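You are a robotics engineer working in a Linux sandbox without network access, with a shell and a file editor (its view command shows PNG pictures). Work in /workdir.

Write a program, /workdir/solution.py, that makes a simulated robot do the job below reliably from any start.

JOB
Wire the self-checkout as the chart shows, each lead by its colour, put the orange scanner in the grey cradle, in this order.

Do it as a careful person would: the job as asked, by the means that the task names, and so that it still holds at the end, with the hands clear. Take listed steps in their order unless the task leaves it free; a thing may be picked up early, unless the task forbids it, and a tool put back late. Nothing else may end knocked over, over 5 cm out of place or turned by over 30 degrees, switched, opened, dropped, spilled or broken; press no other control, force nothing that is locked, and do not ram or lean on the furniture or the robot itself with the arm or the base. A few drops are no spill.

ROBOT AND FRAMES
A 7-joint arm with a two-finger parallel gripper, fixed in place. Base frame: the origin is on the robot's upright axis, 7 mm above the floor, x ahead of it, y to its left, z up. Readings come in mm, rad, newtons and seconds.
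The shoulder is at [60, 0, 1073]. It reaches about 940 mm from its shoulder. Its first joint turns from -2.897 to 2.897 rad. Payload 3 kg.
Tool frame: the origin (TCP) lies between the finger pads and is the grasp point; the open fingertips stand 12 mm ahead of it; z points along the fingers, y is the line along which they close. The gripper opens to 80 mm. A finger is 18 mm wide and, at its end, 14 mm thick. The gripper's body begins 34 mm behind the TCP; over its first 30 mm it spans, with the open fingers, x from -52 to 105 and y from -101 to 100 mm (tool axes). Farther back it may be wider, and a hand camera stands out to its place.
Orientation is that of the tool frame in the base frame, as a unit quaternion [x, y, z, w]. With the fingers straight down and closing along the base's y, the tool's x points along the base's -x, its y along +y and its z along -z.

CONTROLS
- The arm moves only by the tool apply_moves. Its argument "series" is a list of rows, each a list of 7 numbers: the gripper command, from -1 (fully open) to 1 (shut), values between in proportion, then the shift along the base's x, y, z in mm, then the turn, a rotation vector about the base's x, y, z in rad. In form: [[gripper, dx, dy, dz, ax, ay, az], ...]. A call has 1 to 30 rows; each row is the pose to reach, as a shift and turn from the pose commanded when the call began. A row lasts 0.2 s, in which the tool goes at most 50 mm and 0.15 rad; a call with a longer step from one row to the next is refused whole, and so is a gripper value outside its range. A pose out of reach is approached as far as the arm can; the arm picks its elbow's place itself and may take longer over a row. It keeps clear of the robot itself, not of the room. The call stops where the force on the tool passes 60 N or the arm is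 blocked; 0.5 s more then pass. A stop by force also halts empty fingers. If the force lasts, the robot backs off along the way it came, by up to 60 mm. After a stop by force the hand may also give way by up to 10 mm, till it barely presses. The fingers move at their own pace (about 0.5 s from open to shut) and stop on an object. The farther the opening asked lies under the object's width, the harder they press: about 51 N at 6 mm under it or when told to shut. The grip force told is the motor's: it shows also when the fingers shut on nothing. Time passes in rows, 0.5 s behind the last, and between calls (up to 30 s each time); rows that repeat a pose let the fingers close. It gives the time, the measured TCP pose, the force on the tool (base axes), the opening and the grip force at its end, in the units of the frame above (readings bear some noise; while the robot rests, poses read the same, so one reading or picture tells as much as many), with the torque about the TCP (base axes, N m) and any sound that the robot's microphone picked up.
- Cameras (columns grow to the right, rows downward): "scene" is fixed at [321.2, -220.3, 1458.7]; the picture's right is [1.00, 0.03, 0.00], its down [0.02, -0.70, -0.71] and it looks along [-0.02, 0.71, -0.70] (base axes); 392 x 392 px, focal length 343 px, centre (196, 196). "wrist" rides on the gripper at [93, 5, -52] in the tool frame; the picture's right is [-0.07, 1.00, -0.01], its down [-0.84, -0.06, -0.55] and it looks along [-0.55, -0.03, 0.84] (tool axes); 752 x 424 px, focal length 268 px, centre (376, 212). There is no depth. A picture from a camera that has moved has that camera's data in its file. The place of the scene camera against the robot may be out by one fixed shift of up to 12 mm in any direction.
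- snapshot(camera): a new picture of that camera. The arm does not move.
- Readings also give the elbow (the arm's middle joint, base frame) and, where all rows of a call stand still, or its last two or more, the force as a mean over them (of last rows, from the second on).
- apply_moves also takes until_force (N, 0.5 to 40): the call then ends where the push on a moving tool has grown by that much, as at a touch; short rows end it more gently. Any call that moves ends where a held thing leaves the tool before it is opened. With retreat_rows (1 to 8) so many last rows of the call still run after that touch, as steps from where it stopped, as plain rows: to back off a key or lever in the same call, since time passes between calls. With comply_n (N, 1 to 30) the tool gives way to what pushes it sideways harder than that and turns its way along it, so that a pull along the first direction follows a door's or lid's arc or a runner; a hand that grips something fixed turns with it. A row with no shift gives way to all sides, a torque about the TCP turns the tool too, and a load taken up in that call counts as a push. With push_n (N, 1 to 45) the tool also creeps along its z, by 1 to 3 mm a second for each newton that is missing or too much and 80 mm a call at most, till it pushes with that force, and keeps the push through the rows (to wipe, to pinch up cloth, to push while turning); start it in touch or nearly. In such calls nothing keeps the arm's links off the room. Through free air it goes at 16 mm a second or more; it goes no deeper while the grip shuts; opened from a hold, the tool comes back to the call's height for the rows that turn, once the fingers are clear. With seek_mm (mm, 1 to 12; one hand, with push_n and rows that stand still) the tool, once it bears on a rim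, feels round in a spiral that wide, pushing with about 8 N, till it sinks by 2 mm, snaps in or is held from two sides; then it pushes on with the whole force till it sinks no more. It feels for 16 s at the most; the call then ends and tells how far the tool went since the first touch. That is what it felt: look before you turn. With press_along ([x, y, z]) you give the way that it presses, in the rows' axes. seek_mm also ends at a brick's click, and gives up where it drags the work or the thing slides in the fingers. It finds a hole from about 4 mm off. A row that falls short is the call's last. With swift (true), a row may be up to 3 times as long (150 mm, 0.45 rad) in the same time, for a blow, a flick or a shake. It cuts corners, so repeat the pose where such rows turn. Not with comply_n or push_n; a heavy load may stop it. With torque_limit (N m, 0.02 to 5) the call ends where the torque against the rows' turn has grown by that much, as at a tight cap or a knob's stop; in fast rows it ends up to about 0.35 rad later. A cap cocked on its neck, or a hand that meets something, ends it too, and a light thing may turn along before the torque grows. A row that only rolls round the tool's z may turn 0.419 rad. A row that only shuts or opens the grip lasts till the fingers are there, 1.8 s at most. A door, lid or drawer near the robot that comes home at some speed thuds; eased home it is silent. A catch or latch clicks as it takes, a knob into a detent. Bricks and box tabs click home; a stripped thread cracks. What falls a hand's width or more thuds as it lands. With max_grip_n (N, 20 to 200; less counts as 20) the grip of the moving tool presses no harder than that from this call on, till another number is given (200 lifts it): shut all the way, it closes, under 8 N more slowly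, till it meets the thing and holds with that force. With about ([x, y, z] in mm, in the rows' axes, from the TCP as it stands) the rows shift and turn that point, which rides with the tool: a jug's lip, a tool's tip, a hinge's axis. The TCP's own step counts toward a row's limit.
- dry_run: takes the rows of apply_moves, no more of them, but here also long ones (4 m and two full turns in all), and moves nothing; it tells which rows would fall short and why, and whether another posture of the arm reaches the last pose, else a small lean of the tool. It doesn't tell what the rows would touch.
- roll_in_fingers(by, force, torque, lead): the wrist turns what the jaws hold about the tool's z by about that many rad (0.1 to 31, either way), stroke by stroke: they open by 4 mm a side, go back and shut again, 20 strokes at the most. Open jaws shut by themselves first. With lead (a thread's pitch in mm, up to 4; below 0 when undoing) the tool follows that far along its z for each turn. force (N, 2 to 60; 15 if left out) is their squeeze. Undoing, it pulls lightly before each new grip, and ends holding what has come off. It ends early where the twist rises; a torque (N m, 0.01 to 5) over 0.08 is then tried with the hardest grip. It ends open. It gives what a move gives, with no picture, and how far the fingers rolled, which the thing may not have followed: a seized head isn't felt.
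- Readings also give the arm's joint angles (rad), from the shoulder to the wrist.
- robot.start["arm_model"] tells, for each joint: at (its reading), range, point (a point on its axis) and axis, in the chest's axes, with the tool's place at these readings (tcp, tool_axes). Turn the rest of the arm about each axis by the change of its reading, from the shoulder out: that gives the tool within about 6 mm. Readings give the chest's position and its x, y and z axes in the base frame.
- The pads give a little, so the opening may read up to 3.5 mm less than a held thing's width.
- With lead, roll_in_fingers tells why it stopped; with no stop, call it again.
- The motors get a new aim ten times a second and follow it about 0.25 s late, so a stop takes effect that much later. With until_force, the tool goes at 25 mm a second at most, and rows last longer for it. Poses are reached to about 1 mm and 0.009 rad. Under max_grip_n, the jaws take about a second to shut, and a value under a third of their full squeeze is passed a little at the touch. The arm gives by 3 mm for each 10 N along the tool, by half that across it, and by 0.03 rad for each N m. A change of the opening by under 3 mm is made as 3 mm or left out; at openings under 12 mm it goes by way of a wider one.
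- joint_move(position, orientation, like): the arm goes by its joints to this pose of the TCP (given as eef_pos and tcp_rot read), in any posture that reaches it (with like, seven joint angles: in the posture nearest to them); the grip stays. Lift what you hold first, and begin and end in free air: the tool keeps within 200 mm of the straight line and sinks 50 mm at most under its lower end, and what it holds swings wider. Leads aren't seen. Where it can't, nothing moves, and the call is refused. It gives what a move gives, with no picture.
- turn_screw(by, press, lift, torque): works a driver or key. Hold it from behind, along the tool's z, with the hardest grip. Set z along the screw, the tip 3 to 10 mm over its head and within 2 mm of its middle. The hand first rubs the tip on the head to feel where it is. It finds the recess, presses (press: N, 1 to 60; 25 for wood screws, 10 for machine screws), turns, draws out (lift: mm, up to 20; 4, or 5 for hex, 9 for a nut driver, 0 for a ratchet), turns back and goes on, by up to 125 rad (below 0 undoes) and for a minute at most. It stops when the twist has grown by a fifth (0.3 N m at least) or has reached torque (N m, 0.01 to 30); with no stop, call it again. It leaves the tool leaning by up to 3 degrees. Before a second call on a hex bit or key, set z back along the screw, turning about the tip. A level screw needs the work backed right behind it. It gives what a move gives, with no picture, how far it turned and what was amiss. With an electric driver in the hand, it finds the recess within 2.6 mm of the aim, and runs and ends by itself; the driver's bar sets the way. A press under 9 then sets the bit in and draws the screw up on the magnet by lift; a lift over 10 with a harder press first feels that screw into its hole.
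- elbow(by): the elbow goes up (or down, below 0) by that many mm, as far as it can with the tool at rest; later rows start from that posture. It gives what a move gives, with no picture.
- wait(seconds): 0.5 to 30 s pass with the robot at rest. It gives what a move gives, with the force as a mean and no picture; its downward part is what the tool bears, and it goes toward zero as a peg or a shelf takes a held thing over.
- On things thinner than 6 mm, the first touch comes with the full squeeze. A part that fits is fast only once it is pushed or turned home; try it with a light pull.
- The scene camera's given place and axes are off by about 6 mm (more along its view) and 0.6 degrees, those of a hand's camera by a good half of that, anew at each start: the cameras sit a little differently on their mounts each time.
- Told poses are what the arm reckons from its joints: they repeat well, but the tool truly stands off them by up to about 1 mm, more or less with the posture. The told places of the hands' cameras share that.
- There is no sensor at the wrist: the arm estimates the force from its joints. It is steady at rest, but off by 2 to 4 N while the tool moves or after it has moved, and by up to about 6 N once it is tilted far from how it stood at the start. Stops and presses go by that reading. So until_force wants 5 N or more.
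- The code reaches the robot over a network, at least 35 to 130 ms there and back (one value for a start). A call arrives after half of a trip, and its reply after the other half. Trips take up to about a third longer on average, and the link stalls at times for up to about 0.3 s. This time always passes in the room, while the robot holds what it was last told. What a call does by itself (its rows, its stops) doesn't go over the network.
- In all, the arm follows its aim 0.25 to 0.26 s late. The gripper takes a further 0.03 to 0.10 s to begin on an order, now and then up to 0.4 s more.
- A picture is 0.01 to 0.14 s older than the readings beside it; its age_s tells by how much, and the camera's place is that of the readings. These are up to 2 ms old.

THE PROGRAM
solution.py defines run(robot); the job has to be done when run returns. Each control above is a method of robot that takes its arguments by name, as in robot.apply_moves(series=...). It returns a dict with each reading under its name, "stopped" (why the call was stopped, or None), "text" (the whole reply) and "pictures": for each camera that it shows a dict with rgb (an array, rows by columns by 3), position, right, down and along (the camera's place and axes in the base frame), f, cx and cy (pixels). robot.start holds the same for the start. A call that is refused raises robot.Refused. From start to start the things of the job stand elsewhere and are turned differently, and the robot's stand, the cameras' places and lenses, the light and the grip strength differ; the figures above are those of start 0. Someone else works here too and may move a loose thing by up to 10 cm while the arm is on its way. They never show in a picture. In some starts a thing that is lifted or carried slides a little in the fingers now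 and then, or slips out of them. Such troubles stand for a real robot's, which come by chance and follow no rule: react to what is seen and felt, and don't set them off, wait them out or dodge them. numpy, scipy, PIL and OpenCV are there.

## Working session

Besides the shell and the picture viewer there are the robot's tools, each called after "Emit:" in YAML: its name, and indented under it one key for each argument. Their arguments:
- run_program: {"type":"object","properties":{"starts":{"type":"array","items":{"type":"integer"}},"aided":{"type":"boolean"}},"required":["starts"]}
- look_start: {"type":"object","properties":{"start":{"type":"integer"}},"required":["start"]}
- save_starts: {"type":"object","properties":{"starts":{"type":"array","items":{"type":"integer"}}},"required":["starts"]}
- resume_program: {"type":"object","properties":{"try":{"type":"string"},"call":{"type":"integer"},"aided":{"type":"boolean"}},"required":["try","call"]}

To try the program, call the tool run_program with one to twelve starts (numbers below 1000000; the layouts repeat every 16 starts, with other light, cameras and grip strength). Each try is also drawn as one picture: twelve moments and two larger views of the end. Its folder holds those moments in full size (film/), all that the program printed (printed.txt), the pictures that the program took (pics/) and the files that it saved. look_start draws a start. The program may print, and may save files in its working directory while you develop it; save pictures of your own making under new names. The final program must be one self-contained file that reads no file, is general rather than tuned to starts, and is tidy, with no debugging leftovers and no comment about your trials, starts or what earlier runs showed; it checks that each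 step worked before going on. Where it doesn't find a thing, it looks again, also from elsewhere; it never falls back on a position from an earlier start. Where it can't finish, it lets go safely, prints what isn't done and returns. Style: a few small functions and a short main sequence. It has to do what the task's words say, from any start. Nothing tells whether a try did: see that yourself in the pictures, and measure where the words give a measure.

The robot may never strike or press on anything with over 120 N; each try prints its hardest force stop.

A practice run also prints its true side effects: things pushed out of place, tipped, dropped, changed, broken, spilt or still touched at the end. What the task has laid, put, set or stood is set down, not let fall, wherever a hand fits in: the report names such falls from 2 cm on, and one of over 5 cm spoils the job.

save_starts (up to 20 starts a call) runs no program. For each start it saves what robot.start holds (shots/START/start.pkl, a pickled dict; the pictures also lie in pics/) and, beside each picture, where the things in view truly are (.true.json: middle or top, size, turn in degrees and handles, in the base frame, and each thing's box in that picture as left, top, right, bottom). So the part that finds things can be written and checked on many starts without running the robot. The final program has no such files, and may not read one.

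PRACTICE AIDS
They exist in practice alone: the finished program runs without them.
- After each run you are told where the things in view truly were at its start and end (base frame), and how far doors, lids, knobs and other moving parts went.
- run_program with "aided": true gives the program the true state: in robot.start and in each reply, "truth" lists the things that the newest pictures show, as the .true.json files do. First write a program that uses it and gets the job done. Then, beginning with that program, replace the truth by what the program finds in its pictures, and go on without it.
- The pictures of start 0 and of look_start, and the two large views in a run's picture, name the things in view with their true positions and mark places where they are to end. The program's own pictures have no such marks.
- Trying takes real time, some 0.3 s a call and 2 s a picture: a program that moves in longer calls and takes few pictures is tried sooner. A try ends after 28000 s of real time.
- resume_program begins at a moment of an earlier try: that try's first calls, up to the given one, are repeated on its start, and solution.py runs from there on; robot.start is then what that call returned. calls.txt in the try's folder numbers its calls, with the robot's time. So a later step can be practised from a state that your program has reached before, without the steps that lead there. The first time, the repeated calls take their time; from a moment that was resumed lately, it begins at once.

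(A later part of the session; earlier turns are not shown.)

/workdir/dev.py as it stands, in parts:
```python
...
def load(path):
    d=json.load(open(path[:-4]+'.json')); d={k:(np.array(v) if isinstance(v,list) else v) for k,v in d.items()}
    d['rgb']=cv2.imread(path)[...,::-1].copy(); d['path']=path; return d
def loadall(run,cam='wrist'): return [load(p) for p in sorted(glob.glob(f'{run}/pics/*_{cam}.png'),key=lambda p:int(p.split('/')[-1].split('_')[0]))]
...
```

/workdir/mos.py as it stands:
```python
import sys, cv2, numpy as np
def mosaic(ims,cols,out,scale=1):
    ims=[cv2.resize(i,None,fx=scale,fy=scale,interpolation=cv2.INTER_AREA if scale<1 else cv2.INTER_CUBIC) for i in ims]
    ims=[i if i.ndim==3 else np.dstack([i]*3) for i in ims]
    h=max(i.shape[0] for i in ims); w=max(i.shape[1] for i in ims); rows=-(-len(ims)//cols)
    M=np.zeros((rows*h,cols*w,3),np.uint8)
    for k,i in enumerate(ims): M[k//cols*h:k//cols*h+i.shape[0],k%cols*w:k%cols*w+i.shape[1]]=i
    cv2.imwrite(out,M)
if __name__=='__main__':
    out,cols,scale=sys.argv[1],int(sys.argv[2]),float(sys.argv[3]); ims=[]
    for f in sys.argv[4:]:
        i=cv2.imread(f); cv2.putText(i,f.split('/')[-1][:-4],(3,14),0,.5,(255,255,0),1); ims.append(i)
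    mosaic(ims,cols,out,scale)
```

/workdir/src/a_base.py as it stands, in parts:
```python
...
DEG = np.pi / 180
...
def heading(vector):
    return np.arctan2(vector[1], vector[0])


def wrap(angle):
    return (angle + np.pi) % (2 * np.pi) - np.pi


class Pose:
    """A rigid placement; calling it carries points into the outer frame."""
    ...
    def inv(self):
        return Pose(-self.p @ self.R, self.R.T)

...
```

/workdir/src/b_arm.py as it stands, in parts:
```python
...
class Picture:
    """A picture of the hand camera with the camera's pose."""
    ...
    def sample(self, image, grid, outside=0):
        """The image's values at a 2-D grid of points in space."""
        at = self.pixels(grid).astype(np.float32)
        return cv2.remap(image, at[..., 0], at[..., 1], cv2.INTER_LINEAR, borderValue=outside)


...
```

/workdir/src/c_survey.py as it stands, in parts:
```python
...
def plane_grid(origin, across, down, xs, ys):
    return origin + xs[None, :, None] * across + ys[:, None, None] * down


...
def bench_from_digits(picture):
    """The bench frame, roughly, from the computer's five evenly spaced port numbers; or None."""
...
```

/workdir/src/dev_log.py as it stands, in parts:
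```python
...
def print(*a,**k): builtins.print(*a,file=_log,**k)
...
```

Emit:
run_program:
  starts: [32,33,34,35,36,38,39,41,42,43,45,46]
  aided: true

```text
start 32: the program ran to its end; ended at 58 s after 51 calls; force stops 0; side effects: none; picture: runs/007_start32/film.png
truly, at the start (base frame, mm): red lead middle [428.0, 97.0, 733.0]; red plug middle [332.0, 230.0, 739.0], turned 34.0 degrees; red plug middle [414.0, 240.0, 739.0], turned 16.0 degrees; yellow lead middle [85.0, 654.0, 736.0]; yellow plug middle [196.0, 590.0, 739.0], turned -145.0 degrees; yellow plug middle [243.0, 604.0, 739.0], turned -112.0 degrees; green lead middle [200.0, 607.0, 737.0]; green plug middle [288.0, 484.0, 739.0], turned -132.0 degrees; green plug middle [325.0, 525.0, 739.0], turned -132.0 degrees; blue lead middle [591.0, 294.0, 736.0]; blue plug middle [450.0, 342.0, 740.0], turned 77.0 degrees; blue plug middle [470.0, 390.0, 740.0], turned 80.0 degrees; orange scanner middle [365.0, 386.0, 746.0], turned -47.0 degrees; grey cradle top [360.0, 698.0, 779.0], turned -47.0 degrees
truly, at the end (base frame, mm): red lead middle [428.0, 97.0, 733.0]; red plug middle [332.0, 230.0, 739.0], turned 34.0 degrees; red plug middle [414.0, 240.0, 739.0], turned 16.0 degrees; green lead middle [200.0, 607.0, 737.0]; green plug middle [288.0, 484.0, 739.0], turned -132.0 degrees; green plug middle [325.0, 525.0, 739.0], turned -132.0 degrees; blue lead middle [591.0, 294.0, 736.0]; blue plug middle [450.0, 342.0, 740.0], turned 77.0 degrees; blue plug middle [470.0, 390.0, 740.0], turned 80.0 degrees; orange scanner middle [365.0, 386.0, 746.0], turned -47.0 degrees; grey cradle top [360.0, 698.0, 779.0], turned -47.0 degrees; wiring chart middle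 [699.0, 645.0, 861.0], turned -57.0 degrees

start 33: the program ran to its end; ended at 57 s after 51 calls; force stops 0; side effects: none; picture: runs/007_start33/film.png
truly, at the start (base frame, mm): red lead middle [572.0, 84.0, 743.0]; red plug middle [457.0, 189.0, 745.0], turned 30.0 degrees; red plug middle [505.0, 216.0, 745.0], turned 31.0 degrees; yellow lead middle [229.0, 486.0, 744.0]; yellow plug middle [370.0, 411.0, 745.0], turned -90.0 degrees; yellow plug middle [378.0, 492.0, 745.0], turned -103.0 degrees; green lead middle [165.0, 466.0, 745.0]; green plug middle [208.0, 306.0, 745.0], turned -164.0 degrees; green plug middle [214.0, 357.0, 747.0], turned 170.0 degrees; blue lead middle [502.0, 152.0, 742.0]; blue plug middle [358.0, 210.0, 746.0], turned 58.0 degrees; blue plug middle [387.0, 256.0, 746.0], turned 58.0 degrees; orange scanner middle [542.0, 300.0, 752.0], turned 29.0 degrees; grey cradle top [415.0, 578.0, 785.0], turned -44.0 degrees
truly, at the end (base frame, mm): red lead middle [572.0, 84.0, 743.0]; red plug middle [457.0, 189.0, 745.0], turned 30.0 degrees; red plug middle [505.0, 216.0, 745.0], turned 31.0 degrees; yellow lead middle [229.0, 486.0, 744.0]; yellow plug middle [370.0, 411.0, 745.0], turned -90.0 degrees; yellow plug middle [378.0, 492.0, 745.0], turned -103.0 degrees; green lead middle [165.0, 466.0, 745.0]; green plug middle [208.0, 306.0, 745.0], turned -164.0 degrees; green plug middle [214.0, 357.0, 747.0], turned 170.0 degrees; blue lead middle [502.0, 152.0, 742.0]; blue plug middle [358.0, 210.0, 746.0], turned 58.0 degrees; blue plug middle [387.0, 256.0, 746.0], turned 58.0 degrees; orange scanner middle [542.0, 300.0, 752.0], turned 29.0 degrees; grey cradle top [415.0, 578.0, 785.0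], turned -44.0 degrees; wiring chart middle [747.0, 589.0, 876.0], turned -37.0 degrees

start 34: the program ran to its end; ended at 60 s after 51 calls; force stops 0; side effects: none; picture: runs/007_start34/film.png
truly, at the start (base frame, mm): red lead middle [594.0, 131.0, 743.0]; red plug middle [481.0, 135.0, 747.0], turned 103.0 degrees; red plug middle [448.0, 231.0, 747.0], turned 51.0 degrees; yellow lead middle [237.0, 549.0, 744.0]; yellow plug middle [342.0, 424.0, 747.0], turned -131.0 degrees; yellow plug middle [322.0, 462.0, 747.0], turned -99.0 degrees; green lead middle [246.0, 370.0, 744.0]; green plug middle [352.0, 243.0, 747.0], turned -165.0 degrees; green plug middle [311.0, 271.0, 747.0], turned -132.0 degrees; blue lead middle [614.0, 162.0, 745.0]; blue plug middle [518.0, 212.0, 748.0], turned 9.0 degrees; blue plug middle [508.0, 306.0, 748.0], turned 46.0 degrees; orange scanner middle [428.0, 347.0, 754.0], turned -10.0 degrees; grey cradle top [393.0, 634.0, 787.0], turned -40.0 degrees
truly, at the end (base frame, mm): red lead middle [594.0, 131.0, 743.0]; red plug middle [481.0, 135.0, 747.0], turned 103.0 degrees; red plug middle [448.0, 231.0, 747.0], turned 51.0 degrees; yellow lead middle [237.0, 549.0, 744.0]; yellow plug middle [342.0, 424.0, 747.0], turned -131.0 degrees; yellow plug middle [322.0, 462.0, 747.0], turned -99.0 degrees; green lead middle [246.0, 370.0, 744.0]; green plug middle [352.0, 243.0, 747.0], turned -165.0 degrees; green plug middle [311.0, 271.0, 747.0], turned -132.0 degrees; blue lead middle [614.0, 162.0, 745.0]; blue plug middle [518.0, 212.0, 748.0], turned 9.0 degrees; blue plug middle [508.0, 306.0, 748.0], turned 46.0 degrees; orange scanner middle [428.0, 347.0, 754.0], turned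 -10.0 degrees; wiring chart middle [693.0, 653.0, 865.0], turned -36.0 degrees

start 35: the program crashed; ended at 51 s after 38 calls; force stops 0; side effects: none; picture: runs/007_start35/film.png
truly, at the start (base frame, mm): red lead middle [570.0, 144.0, 746.0]; red plug middle [453.0, 214.0, 748.0], turned 53.0 degrees; red plug middle [471.0, 277.0, 748.0], turned 32.0 degrees; yellow lead middle [394.0, 634.0, 744.0]; yellow plug middle [372.0, 488.0, 748.0], turned 155.0 degrees; yellow plug middle [464.0, 496.0, 748.0], turned -173.0 degrees; green lead middle [226.0, 480.0, 744.0]; green plug middle [322.0, 367.0, 748.0], turned -115.0 degrees; green plug middle [357.0, 404.0, 748.0], turned -120.0 degrees; blue lead middle [665.0, 156.0, 746.0]; blue plug middle [582.0, 272.0, 749.0], turned -21.0 degrees; blue plug middle [640.0, 308.0, 749.0], turned 42.0 degrees; orange scanner middle [511.0, 362.0, 755.0], turned 128.0 degrees; grey cradle top [533.0, 649.0, 788.0], turned -51.0 degrees
truly, at the end (base frame, mm): red lead middle [570.0, 144.0, 746.0]; red plug middle [453.0, 214.0, 748.0], turned 53.0 degrees; red plug middle [471.0, 277.0, 748.0], turned 32.0 degrees; yellow lead middle [394.0, 634.0, 744.0]; yellow plug middle [372.0, 488.0, 748.0], turned 155.0 degrees; yellow plug middle [464.0, 496.0, 748.0], turned -173.0 degrees; green lead middle [226.0, 480.0, 744.0]; green plug middle [322.0, 367.0, 748.0], turned -115.0 degrees; green plug middle [357.0, 404.0, 748.0], turned -120.0 degrees; blue lead middle [665.0, 156.0, 746.0]; blue plug middle [582.0, 272.0, 749.0], turned -21.0 degrees; blue plug middle [640.0, 308.0, 749.0], turned 42.0 degrees; orange scanner middle [511.0, 362.0, 755.0], turned 128.0 degrees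; grey cradle top [533.0, 649.0, 788.0], turned -51.0 degrees
Traceback (most recent call last):
  File "solution.py", line 374, in run
    find_bench(arm); S=survey(arm); print('FRAME',arm.frame.p,heading(arm.frame.R[:,0])/DEG,'FIX',arm.camera_fix.p,rotvec(arm.camera_fix.R)/DEG); print(S.T)
    ~~~~~~~~~~^^^^^
  File "solution.py", line 277, in find_bench
    raise Trouble("the computer was not found")
<run_path>.Trouble: the computer was not found

start 36: the program ran to its end; ended at 64 s after 51 calls; force stops 0; side effects: none; picture: runs/007_start36/film.png
truly, at the start (base frame, mm): red lead middle [538.0, 66.0, 742.0]; red plug middle [410.0, 158.0, 746.0], turned 62.0 degrees; red plug middle [485.0, 210.0, 746.0], turned 31.0 degrees; yellow lead middle [236.0, 594.0, 742.0]; yellow plug middle [330.0, 465.0, 746.0], turned -127.0 degrees; yellow plug middle [341.0, 503.0, 746.0], turned -158.0 degrees; green lead middle [90.0, 557.0, 742.0]; green plug middle [166.0, 416.0, 746.0], turned -146.0 degrees; green plug middle [222.0, 491.0, 746.0], turned -107.0 degrees; blue lead middle [724.0, 204.0, 763.0]; blue plug middle [559.0, 221.0, 747.0], turned 75.0 degrees; blue plug middle [623.0, 236.0, 747.0], turned 130.0 degrees; orange scanner middle [358.0, 396.0, 753.0], turned 111.0 degrees; grey cradle top [419.0, 657.0, 786.0], turned -50.0 degrees
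truly, at the end (base frame, mm): red lead middle [538.0, 66.0, 742.0]; red plug middle [410.0, 158.0, 746.0], turned 62.0 degrees; red plug middle [485.0, 210.0, 746.0], turned 31.0 degrees; yellow lead middle [236.0, 594.0, 742.0]; yellow plug middle [330.0, 465.0, 746.0], turned -127.0 degrees; yellow plug middle [341.0, 503.0, 746.0], turned -158.0 degrees; green lead middle [90.0, 557.0, 742.0]; green plug middle [166.0, 416.0, 746.0], turned -146.0 degrees; green plug middle [222.0, 491.0, 746.0], turned -107.0 degrees; blue lead middle [724.0, 204.0, 763.0]; blue plug middle [559.0, 221.0, 747.0], turned 75.0 degrees; blue plug middle [623.0, 236.0, 747.0], turned 130.0 degrees; orange scanner middle [358.0, 396.0, 753.0], turned 111.0 degrees; grey cradle top [419.0, 657.0, 786.0], turned -50.0 degrees; wiring chart middle [730.0, 585.0, 881.0], turned -53.0 degrees

start 38: the program ran to its end; ended at 54 s after 51 calls; force stops 0; side effects: none; picture: runs/007_start38/film.png
truly, at the start (base frame, mm): red lead middle [456.0, -209.0, 750.0]; red plug middle [443.0, -57.0, 752.0], turned -5.0 degrees; red plug middle [498.0, -62.0, 752.0], turned -6.0 degrees; yellow lead middle [466.0, 295.0, 749.0]; yellow plug middle [505.0, 134.0, 752.0], turned -133.0 degrees; yellow plug middle [553.0, 193.0, 752.0], turned -174.0 degrees; green lead middle [415.0, 139.0, 750.0]; green plug middle [408.0, -27.0, 752.0], turned 166.0 degrees; green plug middle [400.0, 13.0, 752.0], turned 170.0 degrees; blue lead middle [475.0, -290.0, 751.0]; blue plug middle [546.0, -177.0, 755.0], turned -17.0 degrees; blue plug middle [571.0, -162.0, 753.0], turned -27.0 degrees; orange scanner middle [585.0, -31.0, 759.0], turned -163.0 degrees; grey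 cradle top [691.0, 207.0, 792.0], turned -91.0 degrees
truly, at the end (base frame, mm): red lead middle [456.0, -209.0, 750.0]; red plug middle [443.0, -57.0, 752.0], turned -5.0 degrees; red plug middle [498.0, -62.0, 752.0], turned -6.0 degrees; yellow lead middle [466.0, 295.0, 749.0]; yellow plug middle [505.0, 134.0, 752.0], turned -133.0 degrees; yellow plug middle [553.0, 193.0, 752.0], turned -174.0 degrees; green lead middle [415.0, 139.0, 750.0]; green plug middle [408.0, -27.0, 752.0], turned 166.0 degrees; green plug middle [400.0, 13.0, 752.0], turned 170.0 degrees; blue lead middle [475.0, -290.0, 751.0]; blue plug middle [546.0, -177.0, 755.0], turned -17.0 degrees; blue plug middle [571.0, -162.0, 753.0], turned -27.0 degrees; orange scanner middle [585.0, -31.0, 759.0], turned -163.0 degrees; wiring chart middle [917.0, 21.0, 885.0], turned -91.0 degrees

start 39: the program ran to its end; ended at 54 s after 51 calls; force stops 0; side effects: none; picture: runs/007_start39/film.png
truly, at the start (base frame, mm): red lead middle [531.0, 265.0, 736.0]; red plug middle [379.0, 273.0, 739.0], turned 77.0 degrees; red plug middle [391.0, 326.0, 739.0], turned 77.0 degrees; yellow lead middle [321.0, 468.0, 736.0]; yellow plug middle [437.0, 404.0, 739.0], turned -105.0 degrees; yellow plug middle [477.0, 419.0, 739.0], turned -110.0 degrees; green lead middle [162.0, 600.0, 736.0]; green plug middle [280.0, 482.0, 739.0], turned -160.0 degrees; green plug middle [282.0, 581.0, 739.0], turned -138.0 degrees; blue lead middle [616.0, 245.0, 737.0]; blue plug middle [476.0, 370.0, 740.0], turned 47.0 degrees; blue plug middle [602.0, 364.0, 740.0], turned 50.0 degrees; orange scanner middle [326.0, 627.0, 746.0], turned 30.0 degrees; grey cradle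 top [406.0, 705.0, 779.0], turned -46.0 degrees
truly, at the end (base frame, mm): red lead middle [531.0, 265.0, 736.0]; red plug middle [379.0, 273.0, 739.0], turned 77.0 degrees; red plug middle [391.0, 326.0, 739.0], turned 77.0 degrees; yellow lead middle [321.0, 468.0, 736.0]; yellow plug middle [437.0, 404.0, 739.0], turned -105.0 degrees; yellow plug middle [477.0, 419.0, 739.0], turned -110.0 degrees; green lead middle [162.0, 600.0, 736.0]; green plug middle [280.0, 482.0, 739.0], turned -160.0 degrees; green plug middle [282.0, 581.0, 739.0], turned -138.0 degrees; blue lead middle [616.0, 245.0, 737.0]; blue plug middle [476.0, 370.0, 740.0], turned 47.0 degrees; blue plug middle [602.0, 364.0, 740.0], turned 50.0 degrees; orange scanner middle [326.0, 627.0, 746.0], turned 30.0 degrees; grey cradle top [406.0, 705.0, 779.0], turned -46.0 degrees; wiring chart middle [627.0, 774.0, 872.0], turned -51.0 degrees

start 41: the program ran to its end; ended at 54 s after 51 calls; force stops 0; side effects: none; picture: runs/007_start41/film.png
truly, at the start (base frame, mm): red lead middle [377.0, 206.0, 745.0]; red plug middle [246.0, 282.0, 748.0], turned 39.0 degrees; red plug middle [290.0, 336.0, 748.0], turned 47.0 degrees; yellow lead middle [110.0, 582.0, 746.0]; yellow plug middle [204.0, 423.0, 748.0], turned -141.0 degrees; yellow plug middle [236.0, 563.0, 748.0], turned -165.0 degrees; green lead middle [145.0, 508.0, 745.0]; green plug middle [271.0, 450.0, 748.0], turned -144.0 degrees; green plug middle [279.0, 482.0, 748.0], turned -131.0 degrees; blue lead middle [392.0, 270.0, 745.0]; blue plug middle [251.0, 336.0, 749.0], turned 55.0 degrees; blue plug middle [283.0, 381.0, 749.0], turned 55.0 degrees; orange scanner middle [325.0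, 522.0, 755.0], turned -130.0 degrees; grey cradle top [305.0, 691.0, 788.0], turned -43.0 degrees
truly, at the end (base frame, mm): red lead middle [377.0, 206.0, 745.0]; red plug middle [246.0, 282.0, 748.0], turned 39.0 degrees; red plug middle [290.0, 336.0, 748.0], turned 47.0 degrees; yellow lead middle [110.0, 582.0, 746.0]; yellow plug middle [204.0, 423.0, 748.0], turned -141.0 degrees; yellow plug middle [236.0, 563.0, 748.0], turned -165.0 degrees; green lead middle [145.0, 508.0, 745.0]; green plug middle [271.0, 450.0, 748.0], turned -144.0 degrees; green plug middle [279.0, 482.0, 748.0], turned -131.0 degrees; blue lead middle [392.0, 270.0, 745.0]; blue plug middle [251.0, 336.0, 749.0], turned 55.0 degrees; blue plug middle [283.0, 381.0, 749.0], turned 55.0 degrees; orange scanner middle [325.0, 522.0, 755.0], turned -130.0 degrees; grey cradle top [305.0, 691.0, 788.0], turned -43.0 degrees; wiring chart middle [578.0, 756.0, 877.0], turned -39.0 degrees

start 42: the program ran to its end; ended at 60 s after 51 calls; force stops 0; side effects: none; picture: runs/007_start42/film.png
truly, at the start (base frame, mm): red lead middle [477.0, 299.0, 745.0]; red plug middle [342.0, 372.0, 748.0], turned 59.0 degrees; red plug middle [366.0, 388.0, 748.0], turned 75.0 degrees; yellow lead middle [192.0, 738.0, 745.0]; yellow plug middle [260.0, 626.0, 748.0], turned -115.0 degrees; yellow plug middle [315.0, 628.0, 748.0], turned -144.0 degrees; green lead middle [22.0, 612.0, 744.0]; green plug middle [167.0, 527.0, 748.0], turned -117.0 degrees; green plug middle [157.0, 596.0, 748.0], turned -115.0 degrees; blue lead middle [597.0, 341.0, 745.0]; blue plug middle [516.0, 441.0, 749.0], turned 35.0 degrees; blue plug middle [524.0, 494.0, 749.0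], turned 54.0 degrees; orange scanner middle [370.0, 525.0, 755.0], turned 148.0 degrees; grey cradle top [350.0, 782.0, 788.0], turned -44.0 degrees
truly, at the end (base frame, mm): red lead middle [477.0, 299.0, 745.0]; red plug middle [342.0, 372.0, 748.0], turned 59.0 degrees; red plug middle [366.0, 388.0, 748.0], turned 75.0 degrees; yellow lead middle [192.0, 738.0, 745.0]; yellow plug middle [260.0, 626.0, 748.0], turned -115.0 degrees; yellow plug middle [315.0, 628.0, 748.0], turned -144.0 degrees; green lead middle [22.0, 612.0, 744.0]; green plug middle [167.0, 527.0, 748.0], turned -117.0 degrees; green plug middle [157.0, 596.0, 748.0], turned -115.0 degrees; blue lead middle [597.0, 341.0, 745.0]; blue plug middle [516.0, 441.0, 749.0], turned 35.0 degrees; blue plug middle [524.0, 494.0, 749.0], turned 54.0 degrees; orange scanner middle [370.0, 525.0, 755.0], turned 148.0 degrees; wiring chart middle [576.0, 853.0, 870.0], turned -33.0 degrees

start 43: the program ran to its end; ended at 62 s after 51 calls; force stops 0; side effects: none; picture: runs/007_start43/film.png
truly, at the start (base frame, mm): red lead middle [366.0, 123.0, 751.0]; red plug middle [302.0, 273.0, 756.0], turned -5.0 degrees; red plug middle [371.0, 260.0, 756.0], turned 31.0 degrees; yellow lead middle [124.0, 558.0, 752.0]; yellow plug middle [196.0, 464.0, 756.0], turned -82.0 degrees; yellow plug middle [282.0, 505.0, 756.0], turned -86.0 degrees; green lead middle [31.0, 534.0, 752.0]; green plug middle [35.0, 404.0, 756.0], turned -141.0 degrees; green plug middle [172.0, 415.0, 756.0], turned -135.0 degrees; blue lead middle [452.0, 352.0, 752.0]; blue plug middle [318.0, 426.0, 757.0], turned 78.0 degrees; blue plug middle [351.0, 443.0, 757.0], turned 87.0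 degrees; orange scanner middle [217.0, 330.0, 763.0], turned -62.0 degrees; grey cradle top [252.0, 684.0, 796.0], turned -42.0 degrees; wiring chart middle [484.0, 773.0, 879.0], turned -43.0 degrees
truly, at the end (base frame, mm): red lead middle [366.0, 123.0, 751.0]; red plug middle [302.0, 273.0, 756.0], turned -5.0 degrees; red plug middle [371.0, 260.0, 756.0], turned 31.0 degrees; yellow lead middle [124.0, 558.0, 752.0]; yellow plug middle [196.0, 464.0, 756.0], turned -82.0 degrees; yellow plug middle [282.0, 505.0, 756.0], turned -86.0 degrees; green lead middle [31.0, 534.0, 752.0]; green plug middle [35.0, 404.0, 756.0], turned -141.0 degrees; green plug middle [172.0, 415.0, 756.0], turned -135.0 degrees; blue lead middle [452.0, 352.0, 752.0]; blue plug middle [318.0, 426.0, 757.0], turned 78.0 degrees; blue plug middle [351.0, 443.0, 757.0], turned 87.0 degrees; orange scanner middle [217.0, 330.0, 763.0], turned -62.0 degrees; grey cradle top [252.0, 684.0, 796.0], turned -42.0 degrees

start 45: the program ran to its end; ended at 61 s after 51 calls; force stops 0; side effects: none; picture: runs/007_start45/film.png
truly, at the start (base frame, mm): red lead middle [495.0, 313.0, 741.0]; red plug middle [345.0, 346.0, 744.0], turned 67.0 degrees; red plug middle [367.0, 396.0, 744.0], turned 67.0 degrees; yellow lead middle [158.0, 689.0, 740.0]; yellow plug middle [284.0, 596.0, 744.0], turned -132.0 degrees; yellow plug middle [290.0, 634.0, 744.0], turned -130.0 degrees; green lead middle [149.0, 581.0, 740.0]; green plug middle [261.0, 451.0, 744.0], turned -103.0 degrees; green plug middle [242.0, 536.0, 744.0], turned -142.0 degrees; blue lead middle [568.0, 318.0, 743.0]; blue plug middle [472.0, 394.0, 745.0], turned 23.0 degrees;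 blue plug middle [495.0, 472.0, 745.0], turned 5.0 degrees; orange scanner middle [426.0, 494.0, 751.0], turned 112.0 degrees; grey cradle top [428.0, 752.0, 784.0], turned -49.0 degrees
truly, at the end (base frame, mm): red lead middle [495.0, 313.0, 741.0]; red plug middle [345.0, 346.0, 744.0], turned 67.0 degrees; red plug middle [367.0, 396.0, 744.0], turned 67.0 degrees; yellow lead middle [158.0, 689.0, 740.0]; yellow plug middle [284.0, 596.0, 744.0], turned -132.0 degrees; yellow plug middle [290.0, 634.0, 744.0], turned -130.0 degrees; green lead middle [149.0, 581.0, 740.0]; green plug middle [261.0, 451.0, 744.0], turned -103.0 degrees; green plug middle [242.0, 536.0, 744.0], turned -142.0 degrees; blue lead middle [568.0, 318.0, 743.0]; blue plug middle [472.0, 394.0, 745.0], turned 23.0 degrees; blue plug middle [495.0, 472.0, 745.0], turned 5.0 degrees; orange scanner middle [426.0, 494.0, 751.0], turned 112.0 degrees; grey cradle top [428.0, 752.0, 784.0], turned -49.0 degrees; wiring chart middle [644.0, 778.0, 867.0], turned -52.0 degrees

start 46: the program ran to its end; ended at 58 s after 51 calls; force stops 0; side effects: none; picture: runs/007_start46/film.png
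truly, at the start (base frame, mm): red lead middle [527.0, -43.0, 749.0]; red plug middle [452.0, 53.0, 752.0], turned -18.0 degrees; red plug middle [485.0, 122.0, 752.0], turned 21.0 degrees; yellow lead middle [262.0, 533.0, 749.0]; yellow plug middle [332.0, 443.0, 752.0], turned -110.0 degrees; yellow plug middle [404.0, 427.0, 752.0], turned -132.0 degrees; green lead middle [176.0, 385.0, 749.0]; green plug middle [248.0, 230.0, 752.0], turned -149.0 degrees; green plug middle [259.0, 291.0, 752.0], turned -169.0 degrees; blue lead middle [708.0, 87.0, 749.0]; blue plug middle [597.0, 170.0, 753.0], turned 35.0 degrees; blue plug middle [606.0, 215.0, 753.0], turned 34.0 degrees; orange scanner middle [408.0, 263.0, 759.0], turned -17.0 degrees; grey cradle top [407.0, 548.0, 792.0], turned -46.0 degrees
truly, at the end (base frame, mm): red lead middle [527.0, -43.0, 749.0]; red plug middle [452.0, 53.0, 752.0], turned -18.0 degrees; red plug middle [485.0, 122.0, 752.0], turned 21.0 degrees; yellow lead middle [262.0, 533.0, 749.0]; yellow plug middle [332.0, 443.0, 752.0], turned -110.0 degrees; yellow plug middle [404.0, 427.0, 752.0], turned -132.0 degrees; green lead middle [176.0, 385.0, 749.0]; green plug middle [248.0, 230.0, 752.0], turned -149.0 degrees; green plug middle [259.0, 291.0, 752.0], turned -169.0 degrees; blue lead middle [708.0, 87.0, 749.0]; blue plug middle [597.0, 170.0, 753.0], turned 35.0 degrees; blue plug middle [606.0, 215.0, 753.0], turned 34.0 degrees; orange scanner middle [408.0, 263.0, 759.0], turned -17.0 degrees; wiring chart middle [730.0, 545.0, 888.0], turned -41.0 degrees
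```

```bash
cd /workdir; ls runs/007_start35/pics | head -5; python3 mos.py v/a.png 2 1 $(ls runs/007_start35/pics/*wrist.png | sed -n 2,5p); head -8 runs/007_start35/log.txt | ./lg; grep -h -E "reach|view|stopped" runs/007_*/log.txt | cut -c1-100 | sort | uniq -c
```

```text
000_scene.json
000_scene.png
000_wrist.json
000_wrist.png
002_wrist.json
   #1 joint t=1.9 p=[401.6 292.6 1012.8] F=[-1.1 0.2 -0.7] w=80.0/0.1 0
   #3 joint t=3.3 p=[481.6 158.1 1013.0] F=[0.4 1.1 -1.4] w=80.0/0.1 0
   #5 joint t=5.5 p=[280.7 391.9 1013.0] F=[0.2 0.1 -1.1] w=80.0/0.0 0
   #7 joint t=8.2 p=[508.8 -35.5 1013.3] F=[-0.8 0.8 -1.3] w=80.0/0.0 0
      2 over a pose is out of reach
```

View /workdir/v/a.png

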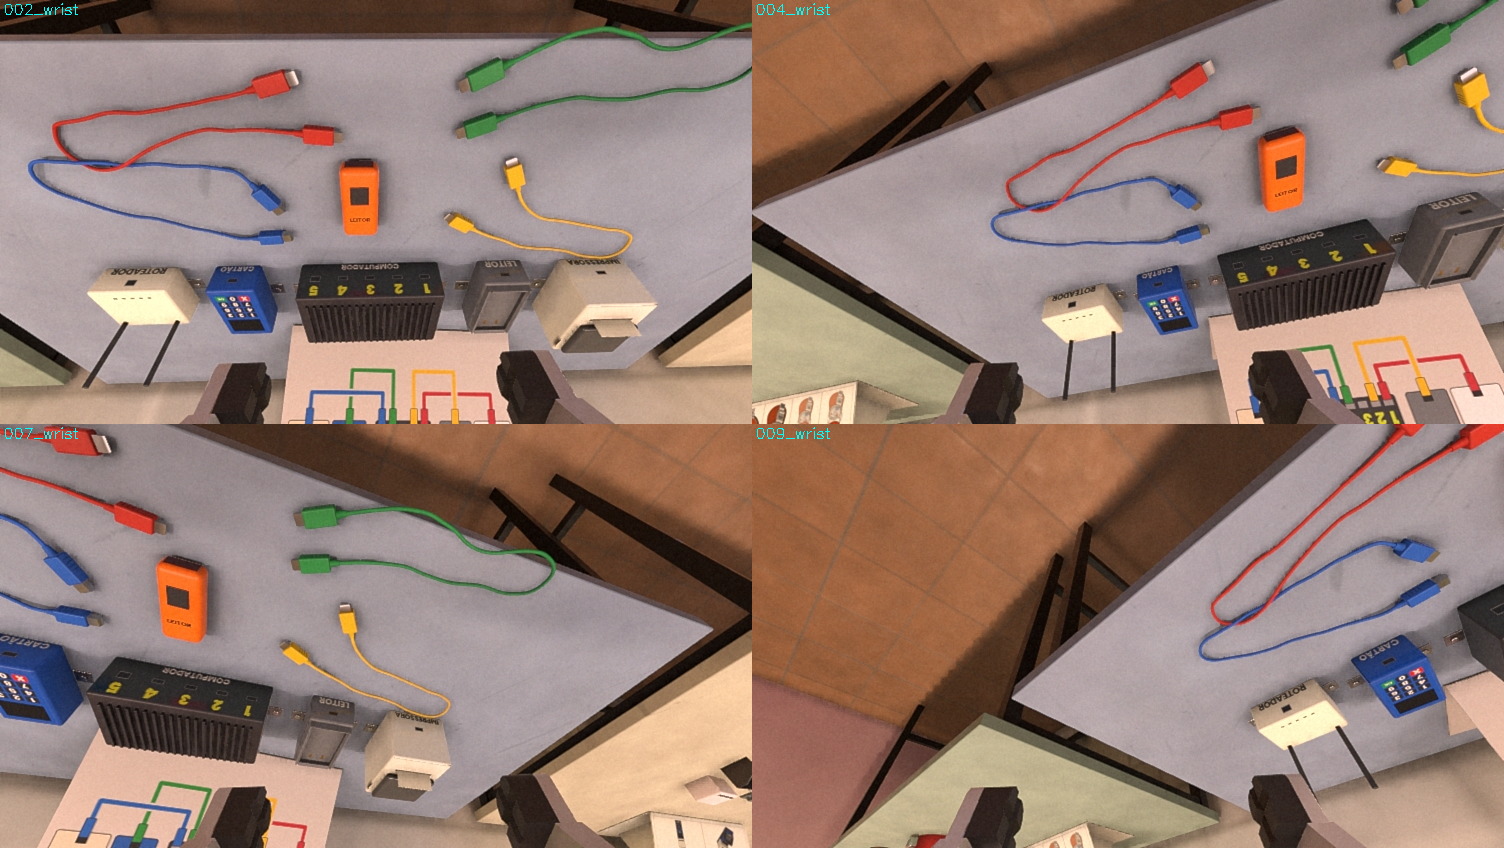

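```bash
cd /workdir && cat > t4.py <<'EOF'
import pickle,json,numpy as np,cv2,dev
C=dict(red=(0,0,255),yellow=(0,190,190),green=(0,160,0),blue=(255,0,0),orange=(0,120,255),k=(0,0,0))
ims=[np.full((700,700,3),255,np.uint8) for _ in range(2)]
S=140
for im in ims:
    for k in np.arange(-2.5,2.6,.5):
        c=(0,0,0) if k==0 else (210,210,210)
        cv2.line(im,(int(350+k*S),0),(int(350+k*S),700),c,1); cv2.line(im,(0,int(350+k*S)),(700,int(350+k*S)),c,1)
def pl(i,p,c): cv2.circle(ims[i],(int(350+p[0]*S),int(350-p[1]*S)),2,C[c],-1)
for s in list(range(33))+[48,100006,500011]:
    st=pickle.load(open(f'shots/{s}/start.pkl','rb')); im=st['pictures']['wrist']['rgb']; f=cv2.GaussianBlur(im.astype(np.float32),(0,0),1)
    L=np.log(f+12); ab=np.dstack([L[...,0]-L[...,1],L[...,2]-L[...,1]])
    T=json.load(open(f'shots/{s}/pics/000_wrist.true.json'))['things']
    tb=np.median(np.vstack([ab[t['box'][1]:t['box'][3],t['box'][0]:t['box'][2]].reshape(-1,2) for t in T if 'lead' in t['name'] and 'box' in t]),0)
    pl(0,tb,'k')
    for t in T:
        if ('plug' in t['name'] or 'scanner' in t['name']) and 'box' in t:
            l,u,r,b=t['box']
            if (u+b)//2>=424 or (l+r)//2>=752: continue
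            c=ab[(u+b)//2,(l+r)//2]
            if 'scanner' in t['name']:
                a=ab[u:b,l:r].reshape(-1,2); c=np.median(a[a[:,0]-tb[0]>.5],0)
                if np.isnan(c).any(): continue
            pl(0,c,t['name'].split()[0]); pl(1,c-tb,t['name'].split()[0])
dev.mosaic(ims,2,'v/a.png')
EOF
python3 t4.py 2>&1 | tail -3
```

```text
(no output)
```

View /workdir/v/a.png

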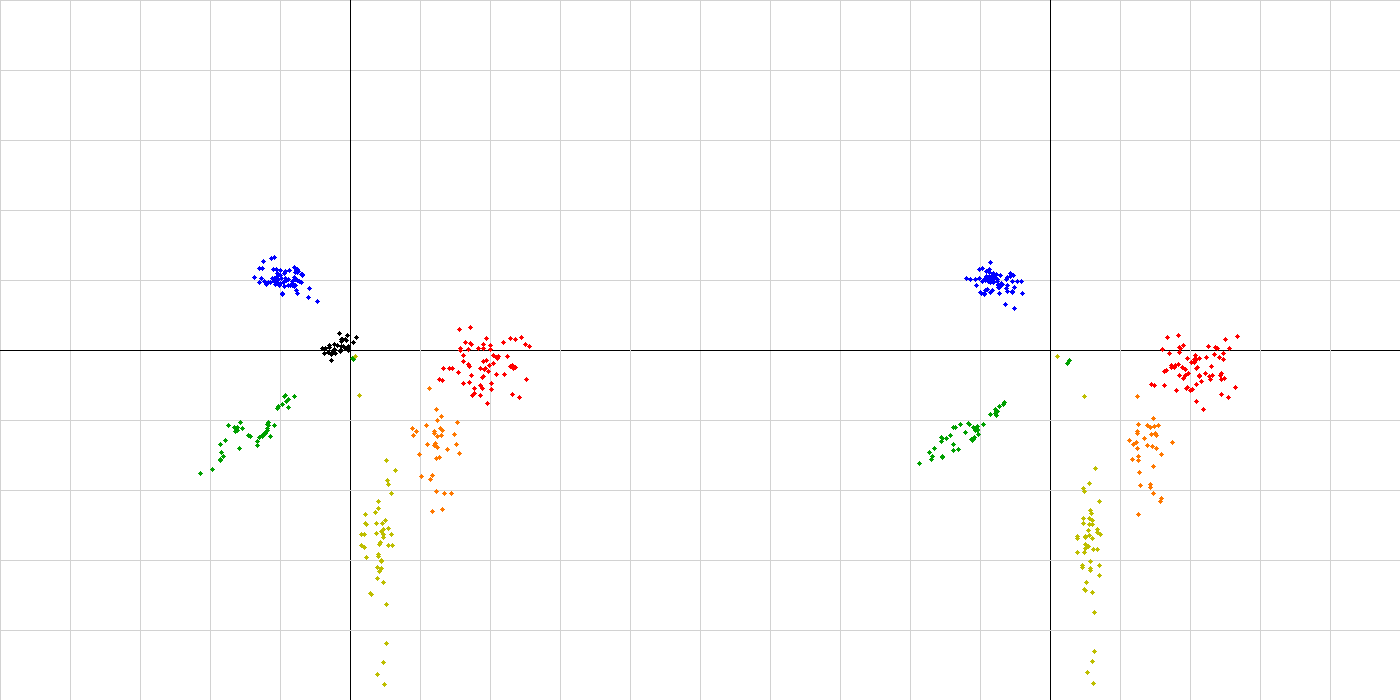

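```bash
cd /workdir && sed -i 's/(lime > 16) \& (green > 0.9 \* red)/(lime > 16) \& (green > 0.75 * red)/' src/c_survey.py && cat src/a_base.py src/b_arm.py src/c_survey.py > lib.py && cat > data.py <<'EOF'
from lib import *
import pickle,glob,dev
np.set_printoptions(precision=2,suppress=True,linewidth=170)
def load(run):
    fp,fR,S,sh,truth,shots=pickle.load(open(run+'/data.pkl','rb')); F=Pose(fp,fR); out=[]
    for tag,d,p,R,tp,tR in shots:
        q=Picture(d,Pose(p,R)); q.tag=tag; q.tool=Pose(tp,tR); out.append(q)
    T=[(t['name'],F.inv()(t['centre']),wrap((t['yaw']+90)*DEG-heading(fR[:,0])),t) for t in truth if 'plug' in t['name'] or 'scanner' in t['name']]
    return out,T,S,sh
RUNS=sorted(r[:-9] for r in glob.glob('runs/*/data.pkl'))
EOF
cat > t5.py <<'EOF'
from data import *
ims=[]
for r in RUNS:
    P,T,S,sh=load(r); p=[q for q in P if q.tag=='over'][0]
    L=np.log(cv2.GaussianBlur(p.rgb.astype(np.float32),(0,0),.8)+12); ab=(L[...,0]-L[...,1])+1j*(L[...,2]-L[...,1])
    g=plane_grid(np.zeros(3),X,Y,np.arange(-300,300,5.),np.arange(-250,-50,5.)); tb=np.median(p.sample(L,g),(0,1)); ab-=tb[0]-tb[1]+1j*(tb[2]-tb[1])
    a=np.angle(ab,True)%360; m=np.clip((abs(ab)-.1)/.4,0,1); o=np.zeros(p.rgb.shape)+m[...,None]*128
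    for lo,hi,c in((95,160,(255,60,0)),(195,250,(0,255,0)),(262,293,(0,255,255)),(295,332,(0,128,255)),(335,385,(60,0,255))):
        k=(a-lo)%360<hi-lo; o[k]=m[k,None]*c
    ims+=[p.rgb[::-1,::-1,::-1][::-1,::-1],o.astype(np.uint8)]
    print(r,[t[3]['size'] for t in T[::3]],T[-1][3]['size'],round(np.median([t[1][2] for t in T[:6]]),1))
dev.mosaic(ims,4,'v/a.png',.62)
for d in dev.loadall('runs/007_start35')[1:4]: print(bench_from_digits(Picture(d,Pose(d['position'],dev.Rm(d)))))
EOF
python3 t5.py
```

```text
runs/007_start32 [[18.0, 12.0, 51.0], [18.0, 12.0, 51.0], [17.0, 14.0, 55.0]] [44.0, 104.0, 26.0] 6.0
runs/007_start33 [[18.0, 12.0, 51.0], [18.0, 12.0, 51.0], [17.0, 14.0, 55.0]] [44.0, 104.0, 26.0] 5.1
runs/007_start34 [[18.0, 12.0, 51.0], [18.0, 12.0, 51.0], [17.0, 14.0, 55.0]] [44.0, 104.0, 26.0] 6.2
runs/007_start36 [[18.0, 12.0, 51.0], [18.0, 12.0, 51.0], [17.0, 14.0, 55.0]] [44.0, 104.0, 26.0] 5.0
runs/007_start38 [[18.0, 12.0, 51.0], [18.0, 12.0, 51.0], [17.0, 14.0, 55.0]] [44.0, 104.0, 26.0] 5.6
runs/007_start39 [[18.0, 12.0, 51.0], [18.0, 12.0, 51.0], [17.0, 14.0, 55.0]] [44.0, 104.0, 26.0] 6.2
runs/007_start41 [[18.0, 12.0, 51.0], [18.0, 12.0, 51.0], [17.0, 14.0, 55.0]] [44.0, 104.0, 26.0] 6.6
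runs/007_start42 [[18.0, 12.0, 51.0], [18.0, 12.0, 51.0], [17.0, 14.0, 55.0]] [44.0, 104.0, 26.0] 4.3
runs/007_start43 [[18.0, 12.0, 51.0], [18.0, 12.0, 51.0], [17.0, 14.0, 55.0]] [44.0, 104.0, 26.0] 6.5
runs/007_start45 [[18.0, 12.0, 51.0], [18.0, 12.0, 51.0], [17.0, 14.0, 55.0]] [44.0, 104.0, 26.0] 5.9
runs/007_start46 [[18.0, 12.0, 51.0], [18.0, 12.0, 51.0], [17.0, 14.0, 55.0]] [44.0, 104.0, 26.0] 5.8
<lib.Pose object at 0x7f6fc94f9eb0>
<lib.Pose object at 0x7f6fc94fba70>
<lib.Pose object at 0x7f6fc94fa390>
```

View /workdir/v/a.png

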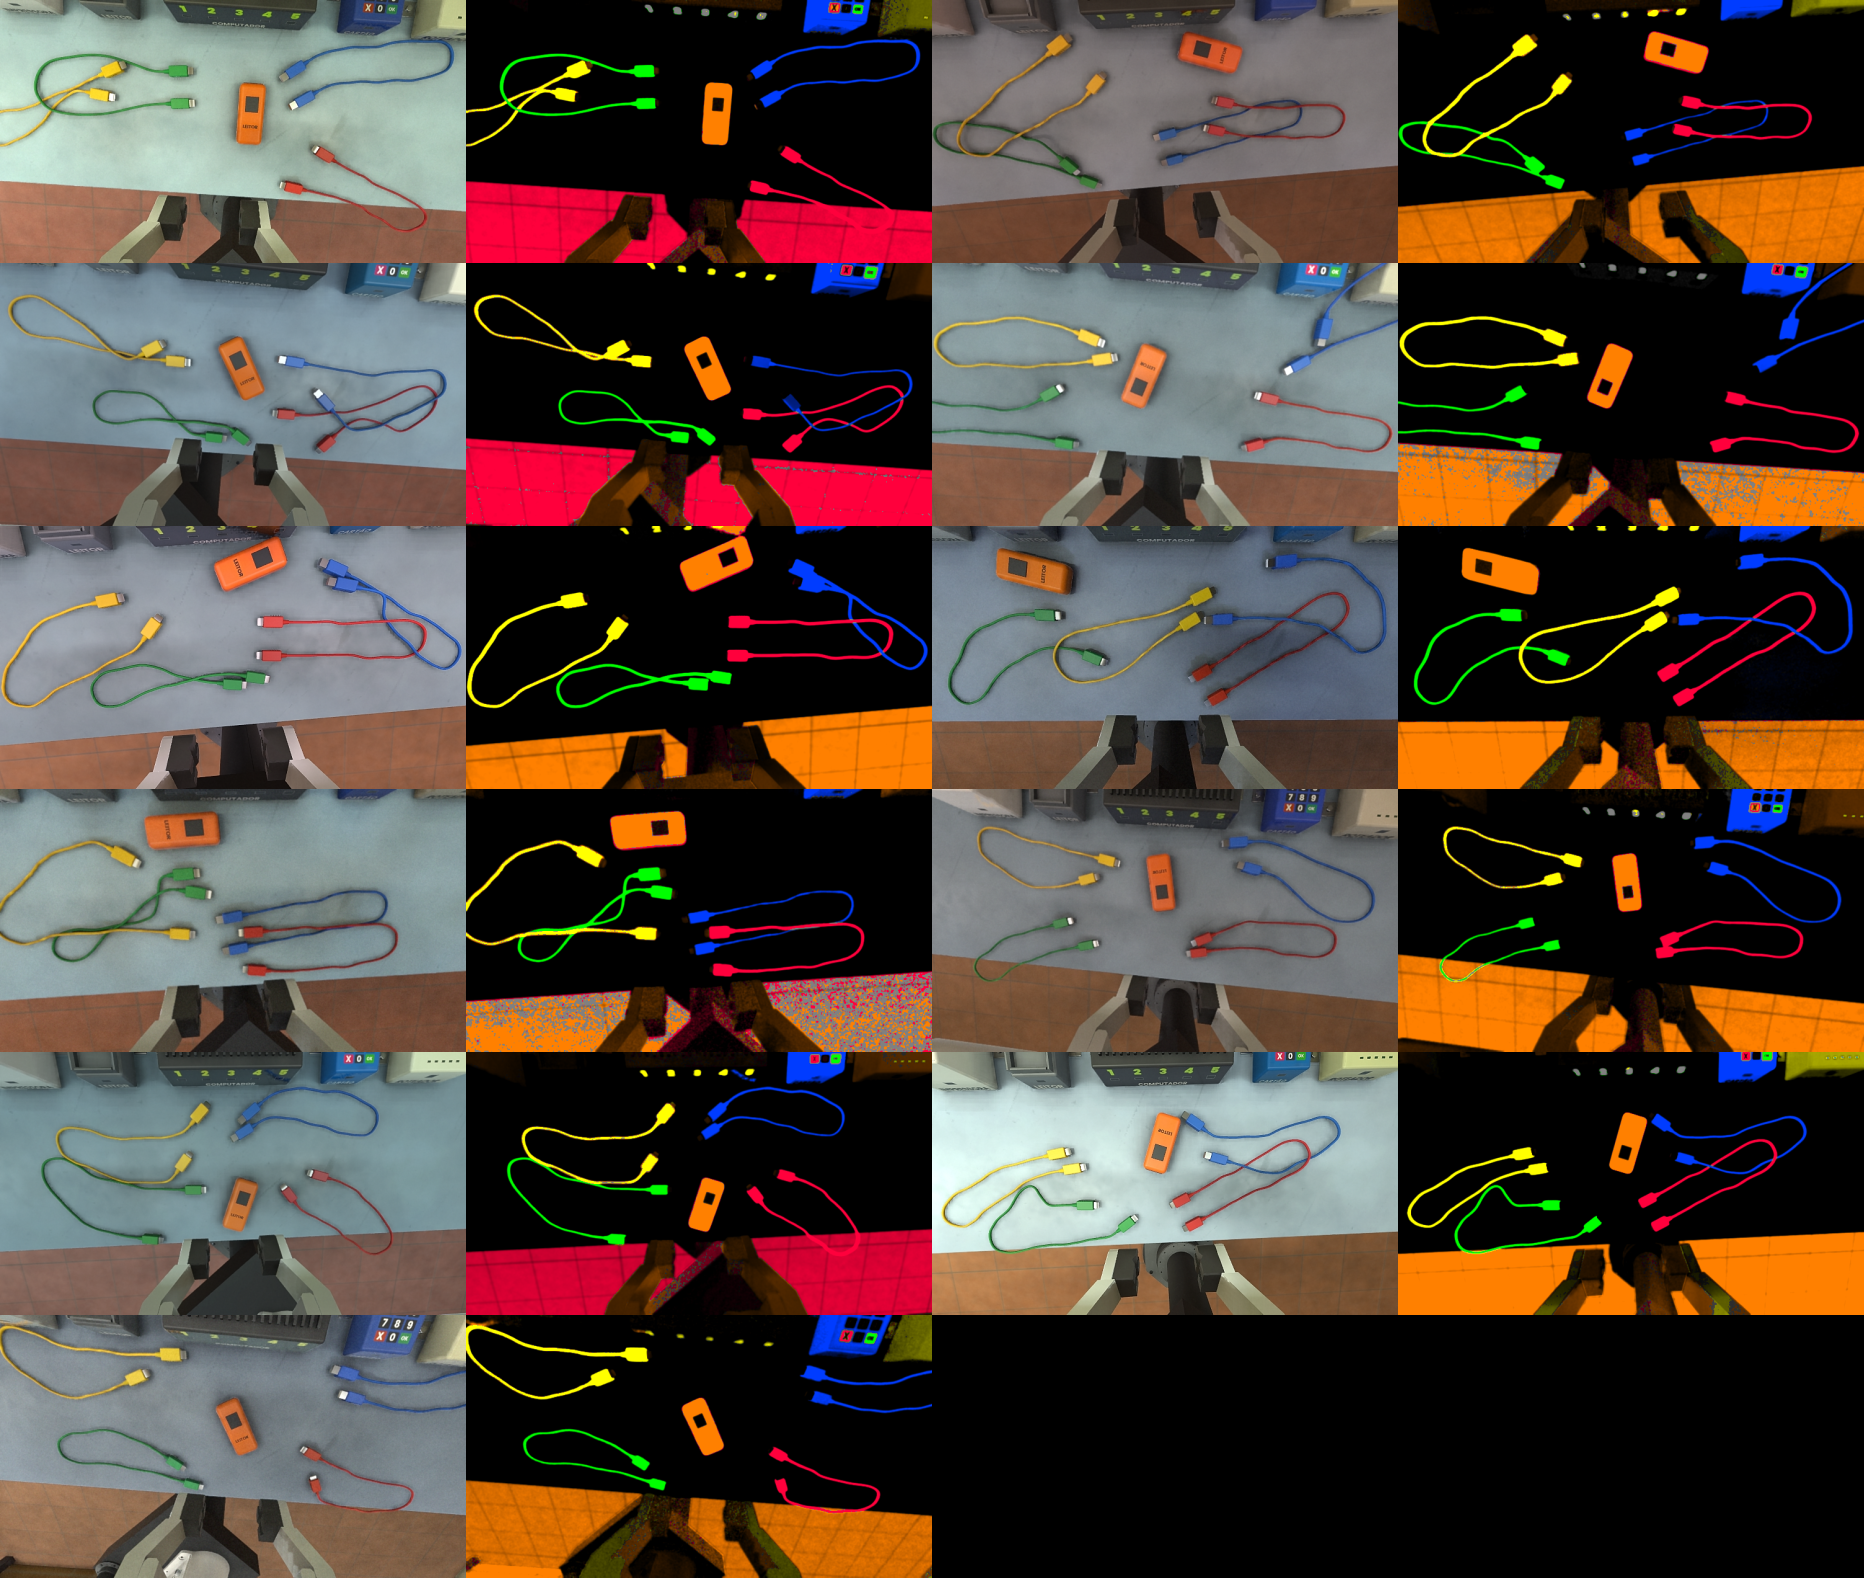

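```bash
cd /workdir && cat > t6.py <<'EOF'
from data import *
def g(s,tag,k=0): return [q for q in load(f'runs/007_start{s}')[0] if q.tag==tag][k].rgb[...,::-1]
dev.mosaic([g(33,'green plug',1),g(34,'yellow plug',1),g(38,'blue plug',0),g(42,'red plug'),g(39,'chart'),g(39,'cradle'),g(39,'cradle2'),g(39,'orange scanner')],2,'v/a.png',1)
EOF
python3 t6.py
```

```text
(no output)
```

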